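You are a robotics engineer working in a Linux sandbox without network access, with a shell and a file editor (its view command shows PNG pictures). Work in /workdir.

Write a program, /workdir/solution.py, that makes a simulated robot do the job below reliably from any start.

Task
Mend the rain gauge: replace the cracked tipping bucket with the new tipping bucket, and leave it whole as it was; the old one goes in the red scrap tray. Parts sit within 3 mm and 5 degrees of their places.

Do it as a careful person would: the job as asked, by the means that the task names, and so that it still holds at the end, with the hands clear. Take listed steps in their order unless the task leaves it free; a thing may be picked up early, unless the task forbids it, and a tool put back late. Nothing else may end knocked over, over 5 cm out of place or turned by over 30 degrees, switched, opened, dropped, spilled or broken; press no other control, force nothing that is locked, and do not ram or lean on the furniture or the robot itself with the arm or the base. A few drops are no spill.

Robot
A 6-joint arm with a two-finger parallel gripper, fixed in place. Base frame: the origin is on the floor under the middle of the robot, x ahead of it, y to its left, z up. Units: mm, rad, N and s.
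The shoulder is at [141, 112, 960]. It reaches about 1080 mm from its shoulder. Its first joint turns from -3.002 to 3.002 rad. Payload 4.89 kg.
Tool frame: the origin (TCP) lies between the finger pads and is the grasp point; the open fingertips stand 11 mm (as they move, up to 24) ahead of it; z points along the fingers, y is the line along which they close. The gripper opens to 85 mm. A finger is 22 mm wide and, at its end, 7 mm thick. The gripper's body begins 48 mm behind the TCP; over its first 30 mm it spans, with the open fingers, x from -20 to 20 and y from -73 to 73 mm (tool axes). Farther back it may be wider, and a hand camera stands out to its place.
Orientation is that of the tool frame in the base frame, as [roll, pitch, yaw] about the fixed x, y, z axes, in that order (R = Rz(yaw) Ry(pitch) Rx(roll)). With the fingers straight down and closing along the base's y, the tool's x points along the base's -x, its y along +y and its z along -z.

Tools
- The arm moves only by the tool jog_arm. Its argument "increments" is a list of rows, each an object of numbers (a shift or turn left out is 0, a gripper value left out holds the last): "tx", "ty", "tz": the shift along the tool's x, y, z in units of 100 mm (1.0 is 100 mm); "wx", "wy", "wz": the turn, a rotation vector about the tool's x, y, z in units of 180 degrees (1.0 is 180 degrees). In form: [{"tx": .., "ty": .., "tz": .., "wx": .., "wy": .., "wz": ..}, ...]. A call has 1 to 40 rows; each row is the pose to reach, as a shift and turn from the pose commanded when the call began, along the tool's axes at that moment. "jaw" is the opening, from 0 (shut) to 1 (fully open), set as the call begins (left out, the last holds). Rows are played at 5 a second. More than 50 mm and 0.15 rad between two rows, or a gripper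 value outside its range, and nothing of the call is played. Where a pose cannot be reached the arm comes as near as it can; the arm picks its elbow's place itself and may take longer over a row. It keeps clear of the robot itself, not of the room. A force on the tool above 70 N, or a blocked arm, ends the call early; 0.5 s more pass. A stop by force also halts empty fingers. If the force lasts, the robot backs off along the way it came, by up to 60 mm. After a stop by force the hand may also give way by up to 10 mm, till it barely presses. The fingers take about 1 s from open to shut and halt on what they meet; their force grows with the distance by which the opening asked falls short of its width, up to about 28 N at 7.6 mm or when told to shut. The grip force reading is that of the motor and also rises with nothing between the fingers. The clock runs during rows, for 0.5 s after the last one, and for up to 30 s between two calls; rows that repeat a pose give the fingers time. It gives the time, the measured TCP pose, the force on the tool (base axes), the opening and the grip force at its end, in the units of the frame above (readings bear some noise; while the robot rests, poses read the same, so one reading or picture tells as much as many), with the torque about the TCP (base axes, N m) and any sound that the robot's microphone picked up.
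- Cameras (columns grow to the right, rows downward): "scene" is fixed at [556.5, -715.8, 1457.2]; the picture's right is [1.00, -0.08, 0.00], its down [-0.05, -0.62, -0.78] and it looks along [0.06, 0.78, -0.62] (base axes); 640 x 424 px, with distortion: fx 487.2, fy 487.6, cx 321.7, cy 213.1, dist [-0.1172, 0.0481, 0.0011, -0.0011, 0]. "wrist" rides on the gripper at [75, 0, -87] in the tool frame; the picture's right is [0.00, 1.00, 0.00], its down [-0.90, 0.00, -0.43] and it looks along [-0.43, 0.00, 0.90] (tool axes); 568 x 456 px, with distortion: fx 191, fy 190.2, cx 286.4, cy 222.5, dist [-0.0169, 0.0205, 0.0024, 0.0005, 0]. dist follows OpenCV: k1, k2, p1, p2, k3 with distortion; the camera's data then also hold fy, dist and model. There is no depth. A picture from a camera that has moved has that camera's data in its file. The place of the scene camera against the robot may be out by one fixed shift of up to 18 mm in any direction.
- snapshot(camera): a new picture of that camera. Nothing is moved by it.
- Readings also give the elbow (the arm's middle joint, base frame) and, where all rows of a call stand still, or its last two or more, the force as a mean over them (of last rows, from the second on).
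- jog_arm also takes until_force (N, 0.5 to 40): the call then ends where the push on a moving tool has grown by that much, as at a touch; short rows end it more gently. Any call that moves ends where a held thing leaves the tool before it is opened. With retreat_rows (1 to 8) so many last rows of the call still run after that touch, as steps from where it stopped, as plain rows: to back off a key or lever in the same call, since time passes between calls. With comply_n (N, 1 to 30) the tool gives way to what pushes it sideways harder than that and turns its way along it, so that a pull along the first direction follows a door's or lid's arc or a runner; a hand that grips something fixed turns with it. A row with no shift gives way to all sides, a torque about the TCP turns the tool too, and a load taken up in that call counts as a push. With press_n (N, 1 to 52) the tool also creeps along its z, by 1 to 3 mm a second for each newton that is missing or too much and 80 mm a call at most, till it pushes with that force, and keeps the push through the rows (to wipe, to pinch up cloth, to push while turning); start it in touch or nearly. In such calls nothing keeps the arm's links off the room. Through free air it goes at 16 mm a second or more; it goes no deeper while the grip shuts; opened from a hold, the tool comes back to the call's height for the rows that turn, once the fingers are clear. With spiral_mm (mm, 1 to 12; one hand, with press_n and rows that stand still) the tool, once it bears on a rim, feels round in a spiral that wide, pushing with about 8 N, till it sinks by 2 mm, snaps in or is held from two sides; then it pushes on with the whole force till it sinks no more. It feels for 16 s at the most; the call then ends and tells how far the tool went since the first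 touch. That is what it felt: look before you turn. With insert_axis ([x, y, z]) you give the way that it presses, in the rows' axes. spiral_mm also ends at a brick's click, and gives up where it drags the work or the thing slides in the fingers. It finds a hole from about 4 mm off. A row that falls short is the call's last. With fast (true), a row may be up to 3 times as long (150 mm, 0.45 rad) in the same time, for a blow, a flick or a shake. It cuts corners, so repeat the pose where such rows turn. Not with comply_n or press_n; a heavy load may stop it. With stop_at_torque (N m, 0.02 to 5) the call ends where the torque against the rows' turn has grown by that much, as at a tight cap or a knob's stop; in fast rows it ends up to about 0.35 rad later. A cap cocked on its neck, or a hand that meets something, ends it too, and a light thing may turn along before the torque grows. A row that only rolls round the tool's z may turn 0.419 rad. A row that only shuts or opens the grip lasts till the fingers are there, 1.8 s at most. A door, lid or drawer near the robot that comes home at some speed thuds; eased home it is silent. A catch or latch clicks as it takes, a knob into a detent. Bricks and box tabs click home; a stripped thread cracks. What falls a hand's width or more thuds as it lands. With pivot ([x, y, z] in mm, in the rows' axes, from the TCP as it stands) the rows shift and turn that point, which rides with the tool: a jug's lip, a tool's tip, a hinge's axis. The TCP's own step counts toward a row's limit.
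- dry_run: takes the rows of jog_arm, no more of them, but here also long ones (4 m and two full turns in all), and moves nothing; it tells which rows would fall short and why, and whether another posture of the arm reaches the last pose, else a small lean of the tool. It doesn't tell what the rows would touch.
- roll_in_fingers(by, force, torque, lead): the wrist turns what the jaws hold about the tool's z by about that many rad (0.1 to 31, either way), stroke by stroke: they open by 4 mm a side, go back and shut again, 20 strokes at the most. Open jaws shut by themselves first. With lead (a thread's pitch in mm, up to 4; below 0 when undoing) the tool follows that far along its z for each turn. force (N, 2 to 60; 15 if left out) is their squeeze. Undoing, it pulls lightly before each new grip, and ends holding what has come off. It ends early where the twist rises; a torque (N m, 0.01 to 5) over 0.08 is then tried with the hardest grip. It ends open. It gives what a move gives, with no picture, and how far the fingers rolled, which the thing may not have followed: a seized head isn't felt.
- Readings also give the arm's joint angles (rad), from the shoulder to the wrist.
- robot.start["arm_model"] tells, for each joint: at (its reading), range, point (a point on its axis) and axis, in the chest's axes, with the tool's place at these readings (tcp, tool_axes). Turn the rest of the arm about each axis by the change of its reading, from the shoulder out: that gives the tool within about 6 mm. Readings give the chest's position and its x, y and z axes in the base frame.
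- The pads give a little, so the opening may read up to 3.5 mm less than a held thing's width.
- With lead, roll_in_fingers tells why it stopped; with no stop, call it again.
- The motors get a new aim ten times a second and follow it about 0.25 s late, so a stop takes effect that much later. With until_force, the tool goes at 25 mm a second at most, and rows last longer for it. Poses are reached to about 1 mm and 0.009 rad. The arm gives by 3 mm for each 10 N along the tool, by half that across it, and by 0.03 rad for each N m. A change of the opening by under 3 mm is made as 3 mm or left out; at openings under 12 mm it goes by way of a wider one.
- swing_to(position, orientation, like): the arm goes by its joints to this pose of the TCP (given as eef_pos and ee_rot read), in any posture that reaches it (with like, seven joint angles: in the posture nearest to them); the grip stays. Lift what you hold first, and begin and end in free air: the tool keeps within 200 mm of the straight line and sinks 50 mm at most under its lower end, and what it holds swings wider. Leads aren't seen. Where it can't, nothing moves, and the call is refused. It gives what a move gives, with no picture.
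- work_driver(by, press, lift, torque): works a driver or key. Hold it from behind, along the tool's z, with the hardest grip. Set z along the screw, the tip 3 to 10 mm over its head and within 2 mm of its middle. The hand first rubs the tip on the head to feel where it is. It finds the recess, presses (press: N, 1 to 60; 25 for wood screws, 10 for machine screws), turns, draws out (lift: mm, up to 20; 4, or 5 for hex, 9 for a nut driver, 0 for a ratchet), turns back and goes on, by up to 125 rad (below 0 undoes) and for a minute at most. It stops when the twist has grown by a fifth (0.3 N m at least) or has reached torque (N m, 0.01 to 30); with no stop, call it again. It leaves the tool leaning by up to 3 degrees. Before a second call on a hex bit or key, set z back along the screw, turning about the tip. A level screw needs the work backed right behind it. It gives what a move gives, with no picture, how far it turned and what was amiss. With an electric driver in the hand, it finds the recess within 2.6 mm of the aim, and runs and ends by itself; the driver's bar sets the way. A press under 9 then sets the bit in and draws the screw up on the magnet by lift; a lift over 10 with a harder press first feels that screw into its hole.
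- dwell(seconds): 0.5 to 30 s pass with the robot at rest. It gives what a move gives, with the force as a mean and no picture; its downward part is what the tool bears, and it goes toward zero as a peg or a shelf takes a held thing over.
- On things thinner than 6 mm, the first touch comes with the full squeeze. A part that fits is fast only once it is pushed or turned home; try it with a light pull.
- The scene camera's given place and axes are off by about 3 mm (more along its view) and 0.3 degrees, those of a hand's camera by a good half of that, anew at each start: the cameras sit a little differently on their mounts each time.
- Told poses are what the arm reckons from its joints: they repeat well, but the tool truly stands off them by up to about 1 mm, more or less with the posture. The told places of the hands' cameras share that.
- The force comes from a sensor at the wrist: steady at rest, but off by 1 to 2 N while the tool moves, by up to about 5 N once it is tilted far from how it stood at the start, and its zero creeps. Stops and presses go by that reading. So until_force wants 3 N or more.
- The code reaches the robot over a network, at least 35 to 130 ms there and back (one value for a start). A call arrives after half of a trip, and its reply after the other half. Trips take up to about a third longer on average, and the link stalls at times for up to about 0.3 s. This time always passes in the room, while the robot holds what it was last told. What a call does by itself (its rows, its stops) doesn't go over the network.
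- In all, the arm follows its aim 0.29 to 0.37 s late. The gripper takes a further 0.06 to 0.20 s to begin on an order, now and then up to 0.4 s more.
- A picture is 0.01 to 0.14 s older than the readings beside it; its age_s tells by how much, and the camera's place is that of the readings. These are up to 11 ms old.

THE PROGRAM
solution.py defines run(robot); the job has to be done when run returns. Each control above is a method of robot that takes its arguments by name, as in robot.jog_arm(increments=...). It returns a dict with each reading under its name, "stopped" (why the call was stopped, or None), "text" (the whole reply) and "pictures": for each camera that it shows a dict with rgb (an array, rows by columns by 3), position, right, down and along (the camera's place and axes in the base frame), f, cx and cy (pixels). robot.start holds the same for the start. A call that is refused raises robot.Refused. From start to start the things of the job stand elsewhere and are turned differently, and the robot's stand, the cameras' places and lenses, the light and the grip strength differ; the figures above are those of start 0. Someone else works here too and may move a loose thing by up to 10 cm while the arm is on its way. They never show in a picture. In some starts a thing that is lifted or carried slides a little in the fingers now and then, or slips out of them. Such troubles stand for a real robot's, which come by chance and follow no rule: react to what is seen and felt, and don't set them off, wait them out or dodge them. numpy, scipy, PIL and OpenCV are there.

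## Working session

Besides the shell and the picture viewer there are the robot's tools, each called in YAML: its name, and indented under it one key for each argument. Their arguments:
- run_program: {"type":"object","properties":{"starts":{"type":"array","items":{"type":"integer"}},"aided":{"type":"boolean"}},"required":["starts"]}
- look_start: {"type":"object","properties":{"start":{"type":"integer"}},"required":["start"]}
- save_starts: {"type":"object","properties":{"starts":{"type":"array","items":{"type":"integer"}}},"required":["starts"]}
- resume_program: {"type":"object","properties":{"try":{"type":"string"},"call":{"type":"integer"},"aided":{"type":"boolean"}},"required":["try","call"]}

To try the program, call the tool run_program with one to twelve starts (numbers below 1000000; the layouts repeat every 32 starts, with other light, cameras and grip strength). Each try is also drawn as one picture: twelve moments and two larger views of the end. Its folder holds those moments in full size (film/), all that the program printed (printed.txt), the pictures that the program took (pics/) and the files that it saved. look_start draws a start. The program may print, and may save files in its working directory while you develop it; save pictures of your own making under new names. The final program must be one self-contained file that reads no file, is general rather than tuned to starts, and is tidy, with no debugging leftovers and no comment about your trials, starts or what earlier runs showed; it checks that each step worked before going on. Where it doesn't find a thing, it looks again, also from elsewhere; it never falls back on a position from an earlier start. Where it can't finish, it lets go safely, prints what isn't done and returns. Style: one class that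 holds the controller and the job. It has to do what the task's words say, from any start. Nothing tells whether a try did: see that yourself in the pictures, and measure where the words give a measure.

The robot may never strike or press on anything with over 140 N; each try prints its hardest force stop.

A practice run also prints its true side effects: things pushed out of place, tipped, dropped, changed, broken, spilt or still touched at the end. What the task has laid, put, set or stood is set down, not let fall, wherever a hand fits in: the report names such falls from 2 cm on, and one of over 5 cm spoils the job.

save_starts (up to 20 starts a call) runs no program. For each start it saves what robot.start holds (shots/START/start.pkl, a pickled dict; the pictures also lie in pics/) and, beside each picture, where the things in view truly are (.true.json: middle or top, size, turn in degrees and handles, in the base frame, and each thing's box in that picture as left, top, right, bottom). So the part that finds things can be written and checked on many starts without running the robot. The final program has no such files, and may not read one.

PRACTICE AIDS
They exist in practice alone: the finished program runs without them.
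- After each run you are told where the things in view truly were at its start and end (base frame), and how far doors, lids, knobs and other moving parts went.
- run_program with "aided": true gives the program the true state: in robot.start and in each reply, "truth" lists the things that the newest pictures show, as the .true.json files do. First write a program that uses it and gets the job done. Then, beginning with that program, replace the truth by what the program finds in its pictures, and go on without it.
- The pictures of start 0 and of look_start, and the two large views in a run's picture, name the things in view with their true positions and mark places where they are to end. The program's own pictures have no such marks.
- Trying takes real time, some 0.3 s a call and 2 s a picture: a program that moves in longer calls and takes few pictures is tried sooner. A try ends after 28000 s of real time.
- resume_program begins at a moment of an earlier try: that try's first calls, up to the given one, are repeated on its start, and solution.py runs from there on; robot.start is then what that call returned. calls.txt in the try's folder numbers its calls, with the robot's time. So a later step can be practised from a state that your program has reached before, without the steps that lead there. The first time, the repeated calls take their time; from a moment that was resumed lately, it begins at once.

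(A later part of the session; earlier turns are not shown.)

```bash
cd /workdir && cat dev/vision.py
```

```text
"""Mend the rain gauge.

The funnel cover and the pivot clip are pulled off and stood on the board, the cracked bucket is
set down in the scrap tray, the new bucket is laid in the notches, and clip and cover are pressed
home again. Things are found by fitting the outlines of their shapes to the wrist camera's
pictures. Poses are 4x4 matrices in the base frame; lengths are in mm and angles in rad.
"""
from itertools import product
from types import SimpleNamespace

import cv2
import numpy as np
from numpy.linalg import inv, norm
from scipy.ndimage import gaussian_filter1d, map_coordinates
from scipy.spatial.transform import Rotation


# ---------------------------------------------------------------- poses and solids

def frame(shift=(0, 0, 0), turn=(0, 0, 0)):
    pose = np.eye(4)
    pose[:3, :3] = cv2.Rodrigues(np.array(turn, float))[0]
    pose[:3, 3] = shift
    return pose


HALF_TURN = frame(turn=(0, 0, np.pi))


def level(xy, z, yaw):
    return frame((xy[0], xy[1], z), (0, 0, yaw))


def raised(pose, by):
    return frame((0, 0, by)) @ pose


def apply(pose, points):
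    return np.asarray(points) @ pose[:3, :3].T + pose[:3, 3]


def turn_of(pose):
    return Rotation.from_matrix(pose[:3, :3]).as_rotvec()


def lean_of(axis):
    """The least turn that takes a plumb line to this unit vector's line."""
    x, y, z = axis * np.copysign(1, axis[2])
    return np.array([-y, x, 0]) / np.sinc(np.arccos(min(z, 1)) / np.pi)


def yaw_of(pose):
    x, y = (frame(turn=-lean_of(pose[:3, 2])) @ pose)[:2, 0]
    return np.arctan2(y, x)


def wrap(angle):
    return (angle + np.pi) % (2 * np.pi) - np.pi


def apart(a, b):
    """Distance and angle between two poses."""
    return norm(a[:3, 3] - b[:3, 3]), norm(turn_of(inv(a) @ b))


def twin_near(pose, other):
    """A pose or its half-turned twin, whichever is turned more like the other pose."""
    return min(pose, pose @ HALF_TURN, key=lambda twin: apart(twin, other)[1])


def alike(pose, other, distance, angle):
    """Whether two poses agree, give or take a half turn."""
    return np.less(apart(twin_near(pose, other), other), (distance, angle)).all()


def laid(pose, corners, z):
    """A solid's pose, tipped onto the side that faces down most and set on a floor at height z."""
    middle = apply(pose, corners.mean(0))
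    pose = frame(middle, -lean_of(pose[:3, abs(pose[2, :3]).argmax()])) @ frame(-middle) @ pose
    return raised(pose, z - apply(pose, corners)[:, 2].min())


def box(xs, ys, zs):
    return np.array(list(product(xs, ys, zs)), float)


def prism(profile, ys):
    return np.array([(x, y, z) for x, z in profile for y in ys], float)


def hand_solids(width):
    """The gripper in the tool frame, as far as the wrist camera sees it."""
    half = width / 2
    tip = np.sqrt(57.2 ** 2 - (half - 5) ** 2) - 32.2
    solids = [box((-40, 24), (-75, 75), (-46, -70))]
    for side in (-1, 1):
        links = [box((-11.5, 11.5), (half, half + 7.5), (tip, tip - 38)),
                 box((-8, 8), (half + 6, half + 16), (tip - 12, tip - 38)),
                 box((-14, 14), (half + 6, half + 34), (tip - 30, tip - 58)),
                 np.r_[box((-20, 20), (half + 1, half + 15), (tip - 37, tip - 48)),
                       box((-20, 20), (6, 20), (-58, -66))]]
        solids += [link * (1, side, 1) for link in links]
    return solids


# ---------------------------------------------------------------- the bench and the kit

BOARD_Z = 738.0
BOARD_SIZE = np.array([820.0, 360.0])

# Shapes are unions of convex solids, with the origin under the middle of the thing. The cover is
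# known by its dark mouth and the base by its drain slits.
MOUTH = [box((-59.8, 59.8), (-24.8, 24.8), (80,))]
SLITS = [box((x - 1, x + 1), (-13, 13), (22,)) for x in (-51, -47, -43, -39, 39, 43, 47, 51)]
LEG = [(-7.2, 0), (7.2, 0), (8, 3), (8, 41.6), (-8, 41.6), (-8, 3)]
BRIDGE = ([box((-8, 8), (-23, 23), (35.2, 41.6))]
          + [prism(LEG, (19.8 * side, 23 * side)) for side in (-1, 1)]
          + [box((-8, 8), (13.8 * side, 22 * side), (16.5, 19.5)) for side in (-1, 1)])
WALL = [(-36, 0), (36, 0), (36, 3.5), (3, 23), (-3, 23), (-36, 3.5)]
BUCKET = ([box((-36, 36), (-12, 12), (0, 1)), box((-0.75, 0.75), (-12, 12), (0, 23))]
          + [prism(WALL, (10.5 * side, 12 * side)) for side in (-1, 1)])
PAN = [box((-65, 65), (-45, 45), (0, 30))]
PLATE = [box((-85, 85), (-45, 45), (0, 15))]

# Weights of red, green and blue that make a thing stand out from what is behind it.
DARK, LIGHT = (-0.33, -0.33, -0.33), (0.33, 0.33, 0.33)
RED, BLUE, YELLOW = (1, -1, 0), (-1.8, 0, 1.5), (0, 1.5, -1.5)

BASE, COVER, CLIP = 'gauge base', 'funnel cover', 'pivot clip'
OLD, NEW, TRAY = 'cracked bucket', 'new bucket', 'scrap tray'

# proof: the share of the outline that a picture must confirm; home: height of a part's foot over
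# the board when it sits in the gauge; hover: how far over that it is still free of its guides;
# grip: height of the TCP over the foot; hub: height of the point at which a slanting grip aims.
THINGS = {
    BASE: SimpleNamespace(shape=SLITS, colour=DARK, proof=0.55, size=(170, 90, 38)),
    TRAY: SimpleNamespace(shape=PAN, colour=RED, size=(130, 90, 30)),
    COVER: SimpleNamespace(shape=MOUTH, colour=DARK, proof=0.55, size=(124, 54, 80),
                           home=16.4, hover=12, grip=58, hub=40),
    CLIP: SimpleNamespace(shape=BRIDGE, colour=BLUE, proof=0.6, size=(16, 46, 42),
                          home=22, hover=20, grip=32, hub=20),
    OLD: SimpleNamespace(shape=BUCKET, colour=YELLOW, proof=0.6, size=(72, 24, 23),
                         home=30, hover=14, grip=35.5, hub=8),
    NEW: SimpleNamespace(shape=BUCKET, colour=DARK, proof=0.45, size=(72, 24, 23),
                         home=30, hover=14, grip=35.5, hub=8),
}

# A cover that lies on its side, its end or its mouth is known by the bright face that it turns up;
# lie is the cover's pose under that face.
FACES = [SimpleNamespace(shape=[box((-x, x), (-y, y), (z,))], colour=LIGHT, proof=0.7,
                         lie=frame((0, 0, z / 2), turn) @ frame((0, 0, -40)))
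         for x, y, z, turn in ((62, 40, 54, (np.pi / 2, 0, 0)), (40, 27, 124, (0, np.pi / 2, 0)),
                               (62, 27, 80, (np.pi, 0, 0)))]


def bulk(name):
    """The corners of a convex solid that holds a thing."""
    x, y, z = THINGS[name].size
    if name in (COVER, BASE):
        return box((-x / 2, x / 2), (-y / 2, y / 2), (0, z))
    return np.concatenate(THINGS[name].shape)


def centre_of(solids):
    return np.concatenate(solids).mean(0)


# ---------------------------------------------------------------- pictures

def make_view(picture, mount=np.eye(4)):
    """A picture with its camera; mount corrects the camera's told pose."""
    told = frame(picture['position'])
    told[:3, :3] = np.array([picture['right'], picture['down'], picture['along']]).T
    rgb = picture['rgb'].astype(np.float32)
    return SimpleNamespace(
        rgb=rgb, told=told, camera=told @ mount, hidden=np.zeros(rgb.shape[:2], bool),
        focus=np.array([picture['f'], picture.get('fy', picture['f'])]),
        centre=np.array([picture['cx'], picture['cy']]) - 0.5, dist=picture.get('dist', [0] * 5))


def project(view, points, camera=None):
    camera = view.camera if camera is None else camera
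    local = (points - camera[:3, 3]) @ camera[:3, :3]
    x, y = (np.clip(local[..., k] / np.maximum(local[..., 2], 1), -2.5, 2.5) for k in (0, 1))
    k1, k2, p1, p2, k3 = view.dist
    r = x * x + y * y
    gain = 1 + r * (k1 + r * (k2 + r * k3))
    bent = np.stack([x * gain + 2 * p1 * x * y + p2 * (r + 2 * x * x),
                     y * gain + 2 * p2 * x * y + p1 * (r + 2 * y * y)], -1)
    return bent * view.focus + view.centre


def ground(view, pixels, z):
    """Where the rays through these pixels meet the level plane at height z."""
    flat = (np.asarray(pixels) - view.centre) / view.focus
    rays = np.concatenate([flat, np.ones_like(flat[..., :1])], -1) @ view.camera[:3, :3].T
    return view.camera[:3, 3] + rays * (z - view.camera[2, 3]) / np.minimum(rays[..., 2:], -1e-3)


def paint(view, solids, pose, grow=0):
    """The pixels that these solids cover."""
    mask = np.zeros(view.hidden.shape, np.uint8)
    for solid in solids:
        hull = cv2.convexHull(np.float32(project(view, apply(pose, solid))))
        cv2.fillConvexPoly(mask, np.int32(np.round(hull * 8)), 1, shift=3)
    return cv2.dilate(mask, np.ones((2 * grow + 1,) * 2, np.uint8)) > 0


def grid(half, step, yaw=0.0):
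    """The points of a square raster, in axes that are turned by yaw."""
    ticks = np.arange(-(half // step), half // step + 1) * step
    return np.stack(np.meshgrid(ticks, ticks), -1) @ frame(turn=(0, 0, yaw))[:2, :2]


def from_above(view, xy, z):
    """The logarithm of the colours seen at these points of a level plane, and which are seen."""
    u, v = np.float32(np.moveaxis(project(view, np.dstack([xy, np.full(xy.shape[:2], z)])), -1, 0))
    seen = cv2.remap(np.float32(~view.hidden), u, v, cv2.INTER_LINEAR) > 0.99
    return np.log(cv2.remap(view.rgb, u, v, cv2.INTER_LINEAR) + 10), seen


def scan(view, name, z, around, half, yaws):
    """Search a level plane for the dark openings of the cover or the base: pose and score."""
    shape, step, band = THINGS[name].shape, *((2.0, 3.0) if name == COVER else (1.0, 2.0))
    xy = grid(half + 70, step) + around
    colours, seen = from_above(view, xy, z + shape[0][0, 2])
    light = np.where(seen, colours.mean(2), np.median(colours)).astype(np.float32)
    best = (None, -np.inf)
    for yaw in yaws:
        local = grid(70, step, yaw)
        depth = np.max([np.min(np.ptp(hole[:, :2], axis=0) / 2 - abs(local - hole[:, :2].mean(0)), -1)
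                        for hole in shape], 0)
        inner = np.clip(depth / step + 0.5, 0, 1)
        outer = np.clip((depth + band) / step + 0.5, 0, 1) - inner
        x, y = local[..., 0], local[..., 1]
        ends = abs(x) - abs(y) > 35 if name == COVER else np.ones_like(x, bool)
        sectors = [m for m in (ends & (x > 0), ends & (x < 0), ~ends & (y > 0), ~ends & (y < 0)) if m.any()]
        lip = inner * (depth < 2.5 * band)
        contrasts = [cv2.filter2D(light, -1, outer * m / (outer * m).sum() - lip * m / (lip * m).sum() / 2
                                  - inner / inner.sum() / 2) for m in sectors]
        score = (np.min(contrasts, 0) + np.mean(contrasts, 0)) / 2 * seen
        peak = np.unravel_index(score.argmax(), score.shape)
        if score[peak] > best[1]:
            best = (level(xy[peak], z, yaw), score[peak])
    return best


def find_board(views, gauge):
    """The pose of the grey board under the gauge, from its contrast with the wooden bench."""
    step = 4.0
    xy = grid(800, step)
    ring = abs(norm(xy, axis=2) - 145) < 45
    inside = outside = np.zeros(ring.shape, np.float32)
    for view in views:
        colours, seen = from_above(view, xy + gauge, BOARD_Z)
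        light, warmth = colours.mean(2), colours[..., 0] - colours[..., 2]
        counts, lights, warmths = np.histogram2d(light[seen & ring], warmth[seen & ring], (40, 60),
                                                 ((3.5, 5.6), (-0.6, 0.9)))
        i, j = np.unravel_index(cv2.GaussianBlur(counts, (0, 0), 1.5).argmax(), counts.shape)
        light, warmth = light - lights[i:i + 2].mean(), warmth - warmths[j:j + 2].mean()
        grey = np.float32(seen & (abs(light) < 0.3) & (abs(warmth) < 0.12))
        wood = np.float32(seen & (warmth > 0.25) & (light > -0.3))
        inside = inside + grey - 2 * wood - np.float32(seen & (light < -0.6)) / 2
        outside = outside + wood - grey
    middle = len(xy) // 2
    holds_gauge = (abs(xy) < BOARD_SIZE / 2 - 30).all(2)
    best = (None, -np.inf)
    for degrees in range(180):
        spin = cv2.getRotationMatrix2D((middle, middle), degrees, 1)
        score = 0
        for evidence, margin in ((inside - outside, 0), (outside, 40)):
            window = tuple(int(side / step) | 1 for side in BOARD_SIZE + margin)
            score = score + cv2.boxFilter(cv2.warpAffine(evidence, spin, ring.shape), -1, window,
                                          normalize=False, borderType=cv2.BORDER_CONSTANT)
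        peak = np.unravel_index(np.where(holds_gauge, score, -np.inf).argmax(), score.shape)
        if score[peak] > best[1]:
            best = (level(gauge, BOARD_Z, np.radians(degrees)) @ frame((*xy[peak], 0)), score[peak])
    return best[0]


def outline(view, solids, pose):
    """Visible points on a shape's outline (in its own frame) and their normals in the picture."""
    hulls, points, normals, owners = [], [np.zeros((0, 3))], [np.zeros((0, 2))], []
    for owner, solid in enumerate(solids):
        pixels = project(view, apply(pose, solid))
        starts = cv2.convexHull(np.float32(pixels), returnPoints=False)[:, 0]
        ends = np.roll(starts, -1)
        sides = pixels[ends] - pixels[starts]
        lengths = np.maximum(norm(sides, axis=1), 1e-6)
        outward = sides[:, ::-1] * (1, -1) / lengths[:, None]
        outward *= np.sign(((pixels[starts] - pixels.mean(0)) * outward).sum())
        hulls.append((outward, (outward * pixels[starts]).sum(1)))
        for start, end, length, normal in zip(starts, ends, lengths, outward):
            if length > 1:
                count = int(np.clip((length - 1) / 2, 1, 200))
                along = 0.5 + (np.arange(count)[:, None] - (count - 1) / 2) * (length - 1) / count / length
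                points.append(solid[start] + along * (solid[end] - solid[start]))
                normals.append(np.tile(normal, (len(along), 1)))
                owners += [owner] * len(along)
    points, normals = np.concatenate(points), np.concatenate(normals)
    pixels = project(view, apply(pose, points))
    keep = ((pixels > 4) & (pixels < np.array(view.hidden.shape[::-1]) - 5)).all(1)
    keep[keep] = ~view.hidden[tuple(np.int32(pixels[keep, ::-1] + 0.5).T)]
    for (owner, (outward, limits)), step in product(enumerate(hulls), (0.5, 1.5)):
        keep &= (np.array(owners) == owner) | (((pixels + step * normals) @ outward.T - limits).max(1) > 0)
    return points[keep], normals[keep]


def find_edges(image, pixels, normals, reach):
    """Along each normal, how far off the image falls most steeply, and how steeply."""
    offsets = np.arange(-reach - 2, reach + 2.01, 0.25)
    profiles = 0
    for aside in (-0.8, 0, 0.8):
        line = (pixels + aside * normals[:, ::-1] * (-1, 1))[:, None] + offsets[:, None] * normals[:, None]
        profiles = profiles + map_coordinates(image, [line[..., 1], line[..., 0]], order=1, mode='nearest') / 3
    falls = -4 * gaussian_filter1d(profiles, 2.6, axis=1, order=1, mode='nearest')
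    peaks = (falls >= np.roll(falls, 1, 1)) & (falls >= np.roll(falls, -1, 1)) & (abs(offsets) <= reach)
    merit = peaks * falls * np.exp(-0.5 * (offsets / (1.5 * reach)) ** 2)
    rows, best = np.arange(len(pixels)), np.clip(merit.argmax(1), 1, len(offsets) - 2)
    before, at, after = (falls[rows, best + k] for k in (-1, 0, 1))
    fraction = np.clip((before - after) / 2 / np.minimum(before - 2 * at + after, -1e-6), -0.5, 0.5)
    return offsets[best] + fraction / 4, np.where(merit[rows, best] > 0, at, 0)


def fit_shape(views, solids, colour, pose, spread, mount_spread=(0,) * 6, reaches=(6, 4, 3, 2, 1.5, 1.5)):
    """Move a shape until its outline lies on the edges in all views.

    spread and mount_spread are the expected errors (three shifts, three turns) of the pose and
    of the camera's mount; the last unknown is how much blur swells the outline. The result holds
    the pose, the mount's correction, and the least share of the outline that a view confirms.
    """
    scale = np.maximum(np.r_[spread, mount_spread, 0.5], 1e-6)
    images = [view.rgb @ np.float32(colour) for view in views]
    state = np.zeros(13)

    def unpack(state):
        change = state * scale
        return pose @ frame(change[:3], change[3:6]), frame(change[6:9], change[9:12]), change[12]

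    def misses(state):
        placed, mount, swell = unpack(state)
        return [(project(view, apply(placed, points), view.camera @ mount) * normals).sum(1) + swell - edges
                for view, points, normals, edges, _ in marks]

    for reach in reaches:
        placed, mount, swell = unpack(state)
        marks = []
        for view, image in zip(views, images):
            points, normals = outline(view, solids, placed)
            pixels = project(view, apply(placed, points), view.camera @ mount) + swell * normals
            offsets, falls = find_edges(image, pixels, normals, reach)
            marks.append((view, points, normals, (pixels * normals).sum(1) + offsets, np.clip(falls / 4 - 1, 0, 1)))
        trust = np.concatenate([mark[4] for mark in marks])
        miss = np.concatenate(misses(state))
        slopes = np.stack([(np.concatenate(misses(state + nudge)) - miss) * 1e4 for nudge in np.eye(13) / 1e4], 1)
        miss -= slopes @ state
        for _ in range(6):
            weights = trust / 2 / (1 + (3 * (miss + slopes @ state) / reach) ** 2) ** 2
            state = -np.linalg.solve(slopes.T @ (slopes * weights[:, None]) + np.eye(13), slopes.T @ (weights * miss))
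    support = min(((abs(miss) < 0.8) & (mark[4] > 0.5)).sum() / max(len(miss), 25)
                  for miss, mark in zip(misses(state), marks))
    placed, mount, _ = unpack(state)
    return SimpleNamespace(pose=placed, mount=mount, support=support)


def find_patches(view, thing, board):
    """Masks of a thing's colour on the board, whose grey serves as the white balance."""
    colour = thing.colour
    pixels = np.stack(np.meshgrid(*map(np.arange, view.hidden.shape[::-1])), -1)
    off_board, beyond = ((abs(apply(inv(board), ground(view, pixels, z))[..., :2]) - BOARD_SIZE / 2).max(2)
                         for z in (BOARD_Z, BOARD_Z + thing.shape[0][0, 2] * (len(thing.shape) == 1)))
    bare = (off_board < -20) & ~view.hidden
    if not bare.any():
        return []
    rgb = cv2.GaussianBlur(view.rgb, (0, 0), 0.7) * 128 / np.median(view.rgb[bare], axis=0)
    if colour == DARK:
        masks = [(rgb.max(2) < limit) & (beyond < 0) for limit in (60, 90)]
    elif colour == LIGHT:
        masks = [(rgb.min(2) > limit) & (beyond < 20) for limit in (150, 175)]
    else:
        tinted = rgb @ colour / (rgb.mean(2) + 15) > {RED: 0.5, BLUE: 0.2, YELLOW: 0.3}[colour]
        masks = [tinted & (beyond < (-5 if colour == YELLOW else 40))]
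    patches = []
    for mask in masks:
        mask = cv2.morphologyEx(np.uint8(mask & ~view.hidden), cv2.MORPH_CLOSE, np.ones((3, 3), np.uint8))
        for contour in cv2.findContours(mask, cv2.RETR_EXTERNAL, cv2.CHAIN_APPROX_NONE)[0]:
            in_picture = contour.min() > 0 and (contour < np.array(mask.shape[::-1]) - 1).all()
            if in_picture and cv2.contourArea(contour) > 60:
                patches.append(cv2.drawContours(np.zeros_like(mask), [contour], 0, 1, -1) > 0)
    return patches


def centroid(mask):
    moments = cv2.moments(mask.view(np.uint8))
    return np.array([moments['m10'], moments['m01']]) / max(moments['m00'], 1)


def triangulate(views, pixels):
    """The point nearest to the rays through one pixel of each view."""
    rays = [ground(view, pixel, BOARD_Z) - view.camera[:3, 3] for view, pixel in zip(views, pixels)]
    across = [np.eye(3) - np.outer(ray, ray) / (ray @ ray) for ray in rays]
    return np.linalg.solve(sum(across), sum(a @ view.camera[:3, 3] for a, view in zip(across, views)))


def crop(view, patch):
    """The part of a view and of a patch's mask that surrounds the patch."""
    left, top, width, height = cv2.boundingRect(patch.view(np.uint8))
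    corner = np.maximum((left - 30, top - 30), 0)
    window = np.s_[corner[1]:top + height + 30, corner[0]:left + width + 30]
    part = SimpleNamespace(**vars(view))
    part.rgb, part.hidden, part.centre = view.rgb[window], view.hidden[window], view.centre - corner
    return part, patch[window].copy()


def match_patches(views, patches, solids, turns, z=None):
    """Lay a shape on one patch in each view, in each of these turns: a list of (overlap, pose).

    A single view needs the height z at which the shape stands.
    """
    def middle(masks):
        pixels = [centroid(mask) for mask in masks]
        return triangulate(views, pixels) if z is None else ground(views[0], pixels[0], z + centre[2])

    views, patches = zip(*map(crop, views, patches))
    centre = centre_of(solids)
    target = middle(patches)
    matches = []
    for turn in turns:
        pose = frame(target, turn) @ frame(-centre)
        for _ in range(5):
            wholes = [paint(view, solids, pose) for view in views]
            shown = [whole & ~view.hidden for whole, view in zip(wholes, views)]
            if not all(0.3 < mask.sum() / patch.sum() < 4 for mask, patch in zip(shown, patches)):
                break
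            shift = target - middle(shown)
            pose = frame(shift) @ pose
            if norm(shift) < 1:
                break
        overlaps = [(mask & patch).sum() / max((mask | patch).sum(), 0.7 * whole.sum())
                    for whole, mask, patch in zip(wholes, shown, patches)]
        matches.append((np.mean(overlaps), pose))
    return sorted(matches, key=lambda match: -match[0])


def likely_patches(view, thing, board, point):
    """The patches that are of about a thing's size, each with its place; the nearest to a point first."""
    centre, found = centre_of(thing.shape), []
    for patch in find_patches(view, thing, board):
        place = ground(view, centroid(patch), BOARD_Z + centre[2] + 5)
        ratio = patch.sum() / max(paint(view, thing.shape, frame(place - centre)).sum(), 1)
        if 0.3 < ratio < 3:
            found.append((norm(place[:2] - point[:2]) + 20 * abs(np.log(ratio)), patch, place))
    return [item[1:] for item in sorted(found, key=lambda item: item[0])]


def fit_freely(views, thing, board, point):
    """The pose of a thing that lies anyhow near this point, from several views, or None."""
    pairs = [(view, patch) for view in views for patch, place in likely_patches(view, thing, board, point)[:1]
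             if norm(place[:2] - point[:2]) < 80]
    if len(pairs) < 2:
        return None
    views, patches = zip(*pairs)
    corners, centre = np.concatenate(thing.shape), centre_of(thing.shape)
    tilts = range(0, 181 if np.ptp(corners[:, 2]) else 61, 15)
    angles = [turn for turn in product(range(0, 360, 15), tilts, range(0, 180, 30)) if turn[1] % 180 or not turn[2]]
    turns, guesses = Rotation.from_euler('ZYZ', angles, degrees=True).as_rotvec(), []
    for overlap, pose in match_patches(views, patches, thing.shape, turns):
        if overlap > 0.4 and len(guesses) < 12 and not any(alike(pose, other, 99, 0.4) for other in guesses):
            guesses.append(pose)

    def refine(guess, spread):
        axes = frame(apply(guess, centre))
        fit = fit_shape(views, [apply(inv(axes) @ guess, solid) for solid in thing.shape], thing.colour, axes,
                        spread, reaches=(8, 6, 4, 3, 2, 1.5, 1.5))
        fit.pose = fit.pose @ inv(axes) @ guess
        return fit

    fits = [refine(guess, (4, 4, 4, 0.2, 0.2, 0.2)) for guess in guesses]
    best = max(fits, key=lambda fit: fit.support, default=None)
    if best is None or best.support < thing.proof - 0.1:
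        return None
    # Most things come to lie flat on the board, and then that pose is the surer one.
    flat = laid(best.pose, corners, BOARD_Z + corners[:, 2].min())
    if alike(flat, best.pose, 10, 0.25):
        fit = refine(flat, (3, 3, 0, 0, 0, 0.1))
        if fit.support > best.support - 0.15 or alike(flat, best.pose, 5, 0.09):
            return fit.pose
    return best.pose
```

```bash
cd /workdir && sed -n 1,330p dev/job.py
```

```text
# ---------------------------------------------------------------- the robot at work

DOWN = frame(turn=(np.pi, 0, 0))    # the tool over a thing: fingers down, closing along its y
CRUISE_Z = BOARD_Z + 132            # here the empty hand passes over the whole gauge
WRIST = 242.0                       # from the wrist's centre to the TCP
SIDESTEP = 133.3                    # from the arm's plane to the wrist's centre
KNUCKLE = 100.0                     # from the forearm's end to the wrist's centre
ARM = 813.0                         # from the shoulder to the forearm's end, nearly stretched


class GaugeMender:
    """Controller and job. A step that does not work out raises RuntimeError and is done anew."""

    def __init__(self, robot):
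        self.robot = robot
        self.read(robot.start)
        self.aim = self.tool            # the pose last commanded
        self.axis = np.array(robot.start['arm_model']['point'][0][:2])
        self.shoulder_z = robot.start['chest position'][2]
        self.lenses = []                # the wrist camera's told pose in the tool frame
        self.mount = np.eye(4)          # its correction
        self.board = None
        self.places = {}                # where each thing was last seen
        self.blocked = []               # where something unseen was in the way
        self.part = None                # the part being worked on
        self.held = None                # the part that the fingers hold
        self.hold = None                # its pose in the tool frame
        self.span = 0.0                 # its width between the fingers

    # ------------------------------------------------------------ moving

    def read(self, reply):
        self.reading = reply
        self.tool = frame(reply['eef_pos'], Rotation.from_euler('xyz', reply['ee_rot']).as_rotvec())

    def jog(self, poses, **options):
        """Play these tool poses as rows; tells whether a touch ended the call."""
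        steps = [inv(self.aim) @ pose for pose in poses]
        rows = [np.r_[step[:3, 3] / 100, turn_of(step) / np.pi].tolist() for step in steps]
        rows = [dict(zip(('tx', 'ty', 'tz', 'wx', 'wy', 'wz'), row)) for row in rows]
        self.read(self.robot.jog_arm(increments=rows, **options))
        stopped = self.reading['stopped'] or 'a pose is out of reach' * ('out of reach' in self.reading['text'])
        touched = 'as much as was asked' in stopped
        if touched:
            path = [self.aim] + poses
            between = [a @ frame(f * (inv(a) @ b)[:3, 3], f * turn_of(inv(a) @ b))
                       for a, b in zip(path, path[1:]) for f in np.linspace(0, 1, 20)]
            self.aim = min(between, key=lambda pose: np.dot(apart(pose, self.tool), (1, 50)))
        else:
            self.aim = self.tool if stopped else poses[-1]
        if self.held and (self.reading['width'] < self.span - 4 or 'left the tool' in stopped):
            raise RuntimeError(f'the {self.forget_load(BOARD_Z)} slipped out of the fingers')
        if stopped and not touched:
            raise RuntimeError(stopped)
        return touched

    def forget_load(self, z):
        """Take the held part as lying under the hand on a floor of this height; gives its name."""
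        name, self.held = self.held, None
        self.places[name] = laid(self.tool @ self.hold, bulk(name), z)
        return name

    def pan(self, pose):
        """The first joint's angle for the tool at this pose."""
        x, y = pose[:2, 3] - self.axis
        return np.arctan2(y, x) - np.arcsin(SIDESTEP / np.hypot(x, y))

    def roll(self, pose):
        """The last joint's angle for the tool at this pose."""
        return wrap(np.pi + self.pan(pose) - yaw_of(pose))

    def facing(self, pose):
        """This pose or its half-turned twin, whichever is easier on the wrist."""
        return min(pose, pose @ HALF_TURN, key=lambda twin: abs(self.roll(twin)))

    def reachable(self, pose):
        """This tool pose, leaned outward if the arm is too short for it."""
        outward = (pose[:2, 3] - self.axis) / norm(pose[:2, 3] - self.axis)
        for extra in np.radians(np.arange(36)):
            leaned = frame(turn=(outward[1] * extra, -outward[0] * extra, 0)) @ pose
            leaned[:3, 3] = pose[:3, 3]
            wrist, lean = apply(leaned, (0, 0, -WRIST)), np.arctan2(leaned[:2, 2] @ outward, -leaned[2, 2])
            across = np.sqrt(max(norm(wrist[:2] - self.axis) ** 2 - SIDESTEP ** 2, 0)) - KNUCKLE * np.cos(lean)
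            if np.hypot(across, wrist[2] - KNUCKLE * np.sin(lean) - self.shoulder_z) < ARM:
                return leaned
        raise RuntimeError('a place is out of reach')

    def move(self, goal, speed=200.0, **options):
        """Go straight to a tool pose, the way round that the wrist allows; tells of a touch."""
        start, way = self.aim, goal[:3, 3] - self.aim[:3, 3]
        spin = self.pan(goal) - self.pan(start) - self.roll(goal) + self.roll(start)
        lean, tilt = lean_of(start[:3, 2]), lean_of(goal[:3, 2]) - lean_of(start[:3, 2])
        count = int(1.25 * max(5 * norm(way) / speed, (abs(spin) + norm(tilt)) / 0.13)) + 1
        shares = np.arange(1, count + 1) / count
        shares -= np.sin(2 * np.pi * shares) / (8 * np.pi)
        poses = [frame(start[:3, 3] + f * way, lean + f * tilt) @ frame(turn=(0, 0, yaw_of(start) + f * spin)) @ DOWN
                 for f in shares] + [goal]
        for first in range(0, len(poses), 40):
            if self.jog(poses[first:first + 40], **options):
                return True
        error = self.tool[:3, 3] - goal[:3, 3]
        if norm(way) > 20:
            self.aim = frame(error * (1 if norm(error) > 3 else 0.3)) @ goal
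        return False

    def set_jaws(self, opening):
        self.jog([self.aim] * 2, jaw=min(opening / 85, 1))

    def at_height(self, pose, z):
        return raised(pose, z - pose[2, 3])

    def rise(self, z):
        """Lift the tool straight up to this height, unless it is there already."""
        if self.aim[2, 3] < z - 2:
            self.move(self.reachable(self.at_height(self.aim, z)), 80 if self.held else 150)

    def descend(self, goal, speed=25.0):
        """Go down to a tool pose or to the first touch; tells how far above the pose it ended."""
        self.move(goal, speed, until_force=4)
        return self.tool[2, 3] - goal[2, 3]

    def gaps(self, points, name):
        """How far these points of the board's plane are from a thing."""
        axes = frame(turn=(0, 0, yaw_of(self.places[name])))[:2, :2]
        local, corners = points @ axes, apply(self.places[name], bulk(name))[:, :2] @ axes
        return norm(local - np.clip(local, corners.min(0), corners.max(0)), axis=-1)

    def safe_height(self, goal):
        """The height at which the hand and its load pass over everything on the way to a pose."""
        tops = {name: apply(pose, bulk(name))[:, 2].max() for name, pose in self.places.items() if name != self.held}
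        if not self.held:
            return max(CRUISE_Z, max(tops.values(), default=0) + 35)
        ends = self.aim, self.reachable(self.at_height(goal, CRUISE_Z))
        load = np.concatenate([apply(pose @ self.hold, bulk(self.held)) - pose[:3, 3] for pose in ends])
        hang, radius = -load[:, 2].min(), norm(load[:, :2], axis=1).max()
        z = BOARD_Z + 35 + hang
        for name, top in tops.items():
            gap = self.gaps(np.linspace(self.aim[:2, 3], goal[:2, 3], 30), name).min()
            if gap < radius + 30:
                z = max(z, top + 20 + hang)
            elif gap < 140:
                z = max(z, top + 10)
        return z

    def travel(self, goal, z=0.0):
        """Cross over to above a tool pose, at a safe height and at least at z."""
        here, there = (complex(*pose[:2, 3] - self.axis) for pose in (self.aim, goal))
        if abs(np.angle(there) - np.angle(here)) > 1.2:
            # A straight way would cut in too close to the robot.
            halfway = np.exp((np.log(here) + np.log(there)) / 2)
            self.travel(frame((*self.axis + (halfway.real, halfway.imag) - self.aim[:2, 3], 0)) @ self.aim, z)
        self.rise(self.safe_height(goal))
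        if self.held:
            # A load that has slid down in the fingers would catch on what it has to pass over.
            self.check_hold()
            self.rise(self.safe_height(goal))
            z = max(z, self.aim[2, 3])
        z = max(z, self.safe_height(goal))
        self.move(self.reachable(self.at_height(goal, z)), 90 if self.held else 200)

    # ------------------------------------------------------------ seeing

    def look(self, name=None):
        """A wrist picture; the hand, its load and whatever may hide the named thing are masked."""
        view = make_view(self.robot.snapshot(camera='wrist')['pictures']['wrist'], self.mount)
        self.lenses.append(inv(self.tool) @ view.told)
        lens = np.mean(self.lenses, 0)
        view.tool = view.told @ inv(frame(lens[:3, 3], turn_of(lens)))
        view.hidden = paint(view, hand_solids(self.reading['width']), view.tool, 3)
        if self.held not in (None, name):
            view.hidden |= paint(view, [bulk(self.held)], view.tool @ self.hold, 3)
        for other, solids in ((COVER, [bulk(COVER)]), (CLIP, BRIDGE), (BASE, SLITS if name == NEW else [])):
            if name not in (None, COVER, other, self.held) and other in self.places and other != self.held:
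                view.hidden |= paint(view, solids, self.places[other], 2)
        return view

    def spot(self, view, name):
        """The pose of a thing that stands upright in a picture, or None."""
        thing, last = THINGS[name], self.places.get(name)
        if name in (COVER, BASE):
            yaws = yaw_of(last) + np.radians(np.arange(-45, 46, 3))
            guesses = [scan(view, name, last[2, 3], last[:2, 3], 130, yaws)[0]]
        else:
            heights = {BOARD_Z, BOARD_Z if last is None else last[2, 3]}
            turns = np.outer(np.radians(np.arange(0, 180, 6)), (0, 0, 1))
            matches = [match for patch in find_patches(view, thing, self.board) for z in heights
                       for match in match_patches([view], [patch], thing.shape, turns, z)[:1]]
            guesses = [pose for overlap, pose in sorted(matches, key=lambda match: -match[0]) if overlap > 0.6]
            if name == TRAY:
                return guesses[0] if guesses else None
        reaches = (1.5, 1.5, 1) if name == BASE else (6, 4, 3, 2, 1.5, 1.5)
        fits = [fit_shape([view], thing.shape, thing.colour, guess, (3, 3, 0, 0, 0, 0.1), reaches=reaches)
                for guess in guesses[:4] + ([] if last is None else [last])]
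        best = max(fits, key=lambda fit: fit.support, default=None)
        return best.pose if best and best.support > thing.proof else None

    def enter(self, name, pose):
        """Keep a thing's place, and its way round as long as the wrist can follow that."""
        pose = twin_near(pose, self.places[name]) if name in self.places else self.facing(pose)
        self.places[name] = pose if abs(self.roll(pose)) < (2.8 if name in (COVER, BASE) else 2) else pose @ HALF_TURN

    def note(self, name, view=None):
        """Enter the place of a thing if a picture shows it upright; tells whether it does."""
        pose = self.spot(view or self.look(name), name)
        if pose is not None:
            self.enter(name, pose)
        return pose is not None

    def guises(self, name, views):
        """Each shape by which a part may show itself; the views are masked to suit it."""
        yield THINGS[name]
        if name == COVER:
            for view in views:
                view.hidden |= paint(view, PLATE, self.places[BASE], 2)
            yield from FACES

    def examine(self, name, point):
        """Enter the pose of a part that lies anyhow near a point; tells whether it is there."""
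        views, ahead = [], self.pan(frame(point)) + np.pi + np.random.uniform(-0.6, 0.6)
        for turn in (-2, 0, 2):
            self.travel(level(point, 0, ahead + turn) @ DOWN, max(CRUISE_Z, point[2] + 110))
            views.append(self.look(name))
        for guise in self.guises(name, views):
            pose = fit_freely(views, guise, self.board, point)
            if pose is not None:
                if guise.colour == LIGHT:
                    pose = twin_near(pose, self.places[name] @ inv(guise.lie)) @ guise.lie
                self.enter(name, self.seat(name) if alike(pose, self.seat(name), 5, 0.2) else pose)
                return True
        return False

    def search(self, name):
        """Look for a thing, upright or fallen: where it last was, then all over the board."""
        last = self.places.get(name, self.aim)
        stations = [self.board @ frame((along, 0, 0), (0, 0, np.pi / 2)) for along in (-260, 0, 260)]
        stations.sort(key=lambda station: apart(station, last)[0])
        stations = [station @ frame(turn=(0, 0, turn)) for turn in (0, np.pi / 2, -np.pi / 2) for station in stations]
        tried = []
        for station in [last] + stations:
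            outward = station[:2, 3] - self.axis
            station = level(self.axis + outward * min(1, 850 / norm(outward)), 0, yaw_of(station))
            self.travel(self.facing(station) @ DOWN, CRUISE_Z + 80)
            if not self.held:
                self.set_jaws(85)
            view = self.look(name)
            if name == TRAY:
                if self.note(name, view):
                    return
                continue
            for guise in self.guises(name, [view]):
                for _, point in likely_patches(view, guise, self.board, last[:3, 3]):
                    if all(norm(point[:2] - other[:2]) > 30 for other in tried):
                        tried.append(point)
                        if self.examine(name, point):
                            return
            if name != COVER and self.note(name, view):
                return
        raise RuntimeError(f'the {name} is nowhere to be seen')

    def stands(self, name):
        """Whether a thing was last seen upright."""
        return self.places[name][2, 2] > 0.99999

    def find(self, name):
        """Bring the hand over a thing and measure its pose; a fallen part is stood up first."""
        for _ in range(5):
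            self.stand_up(name)
            guess = self.places[name]
            self.travel(guess @ DOWN)
            if not self.note(name):
                self.search(name)
            elif alike(self.places[name], guess, 12, 0.2):
                return self.places[name]
        raise RuntimeError(f'the {name} could not be pinned down')

    def wide_views(self):
        """The first scene picture, then more pictures with the arm swung round step by step."""
        yield make_view(self.robot.start['pictures']['scene']), self.axis + (250, 0), 1000
        for azimuth in np.linspace(1.5, -1.5, 5) * np.copysign(1, self.aim[1, 3]):
            outward = np.array([np.cos(azimuth), np.sin(azimuth)])
            self.travel(level(self.axis + 520 * outward, 0, azimuth + np.pi / 2) @ DOWN, CRUISE_Z + 180)
            yield self.look(), self.axis + 700 * outward, 400
            yield make_view(self.robot.snapshot(camera='scene')['pictures']['scene']), self.axis + (250, 0), 1000

    def survey(self):
        """Find the gauge, the board, the tray and the new bucket."""
        self.places.clear()
        z = BOARD_Z + THINGS[COVER].home
        for wide, around, half in self.wide_views():
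            guess, score = scan(wide, COVER, z, around, half, np.radians(np.arange(0, 180, 4)))
            outward = guess[:2, 3] - self.axis
            if score < 0.5 or not 400 < norm(outward) < 1000:
                continue
            self.places[COVER] = self.facing(guess)
            station = level(guess[:2, 3] - 170 * outward / norm(outward), 0, np.arctan2(*outward[::-1]) + np.pi)
            self.travel(station @ DOWN, CRUISE_Z + 150)
            overview = self.look()
            if self.note(COVER, overview):
                break
        else:
            raise RuntimeError('the gauge is nowhere to be seen')
        gauge = self.places[COVER][:2, 3]
        wide.camera = frame((*(gauge - guess[:2, 3]), 0)) @ wide.camera
        self.board = find_board([wide, overview], gauge)
        self.calibrate(overview)
        overview.hidden |= paint(overview, [bulk(COVER)], self.places[COVER], 2)
        for name in (TRAY, NEW):
            if not self.note(name, overview):
                self.search(name)

    def calibrate(self, overview):
        """Measure the gauge's pose and the camera's true mount from several views of the mouth."""
        views, cover = [overview], self.places[COVER]
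        for turn in (np.copysign(np.pi / 2, self.roll(cover)), 0):
            self.travel(cover @ frame(turn=(0, 0, turn)) @ DOWN, CRUISE_Z + 10)
            views.append(self.look())
        for close in (False, True):
            if close:
                self.descend(self.reachable(raised(cover, THINGS[COVER].grip + 10) @ DOWN))
                views.append(self.look())
            fit = fit_shape(views, MOUTH, DARK, cover, (5, 5, 0, 0, 0, 0.05), (2.5,) * 3 + (0.003,) * 3,
                            (8, 6, 4, 3, 2, 1.5, 1.5))
            if fit.support < 0.6:
                raise RuntimeError('the views of the gauge disagree')
            cover, self.mount = fit.pose, self.mount @ fit.mount
            for view in views:
                view.camera = view.told @ self.mount
        self.places[BASE] = self.at_height(cover, BOARD_Z)
```

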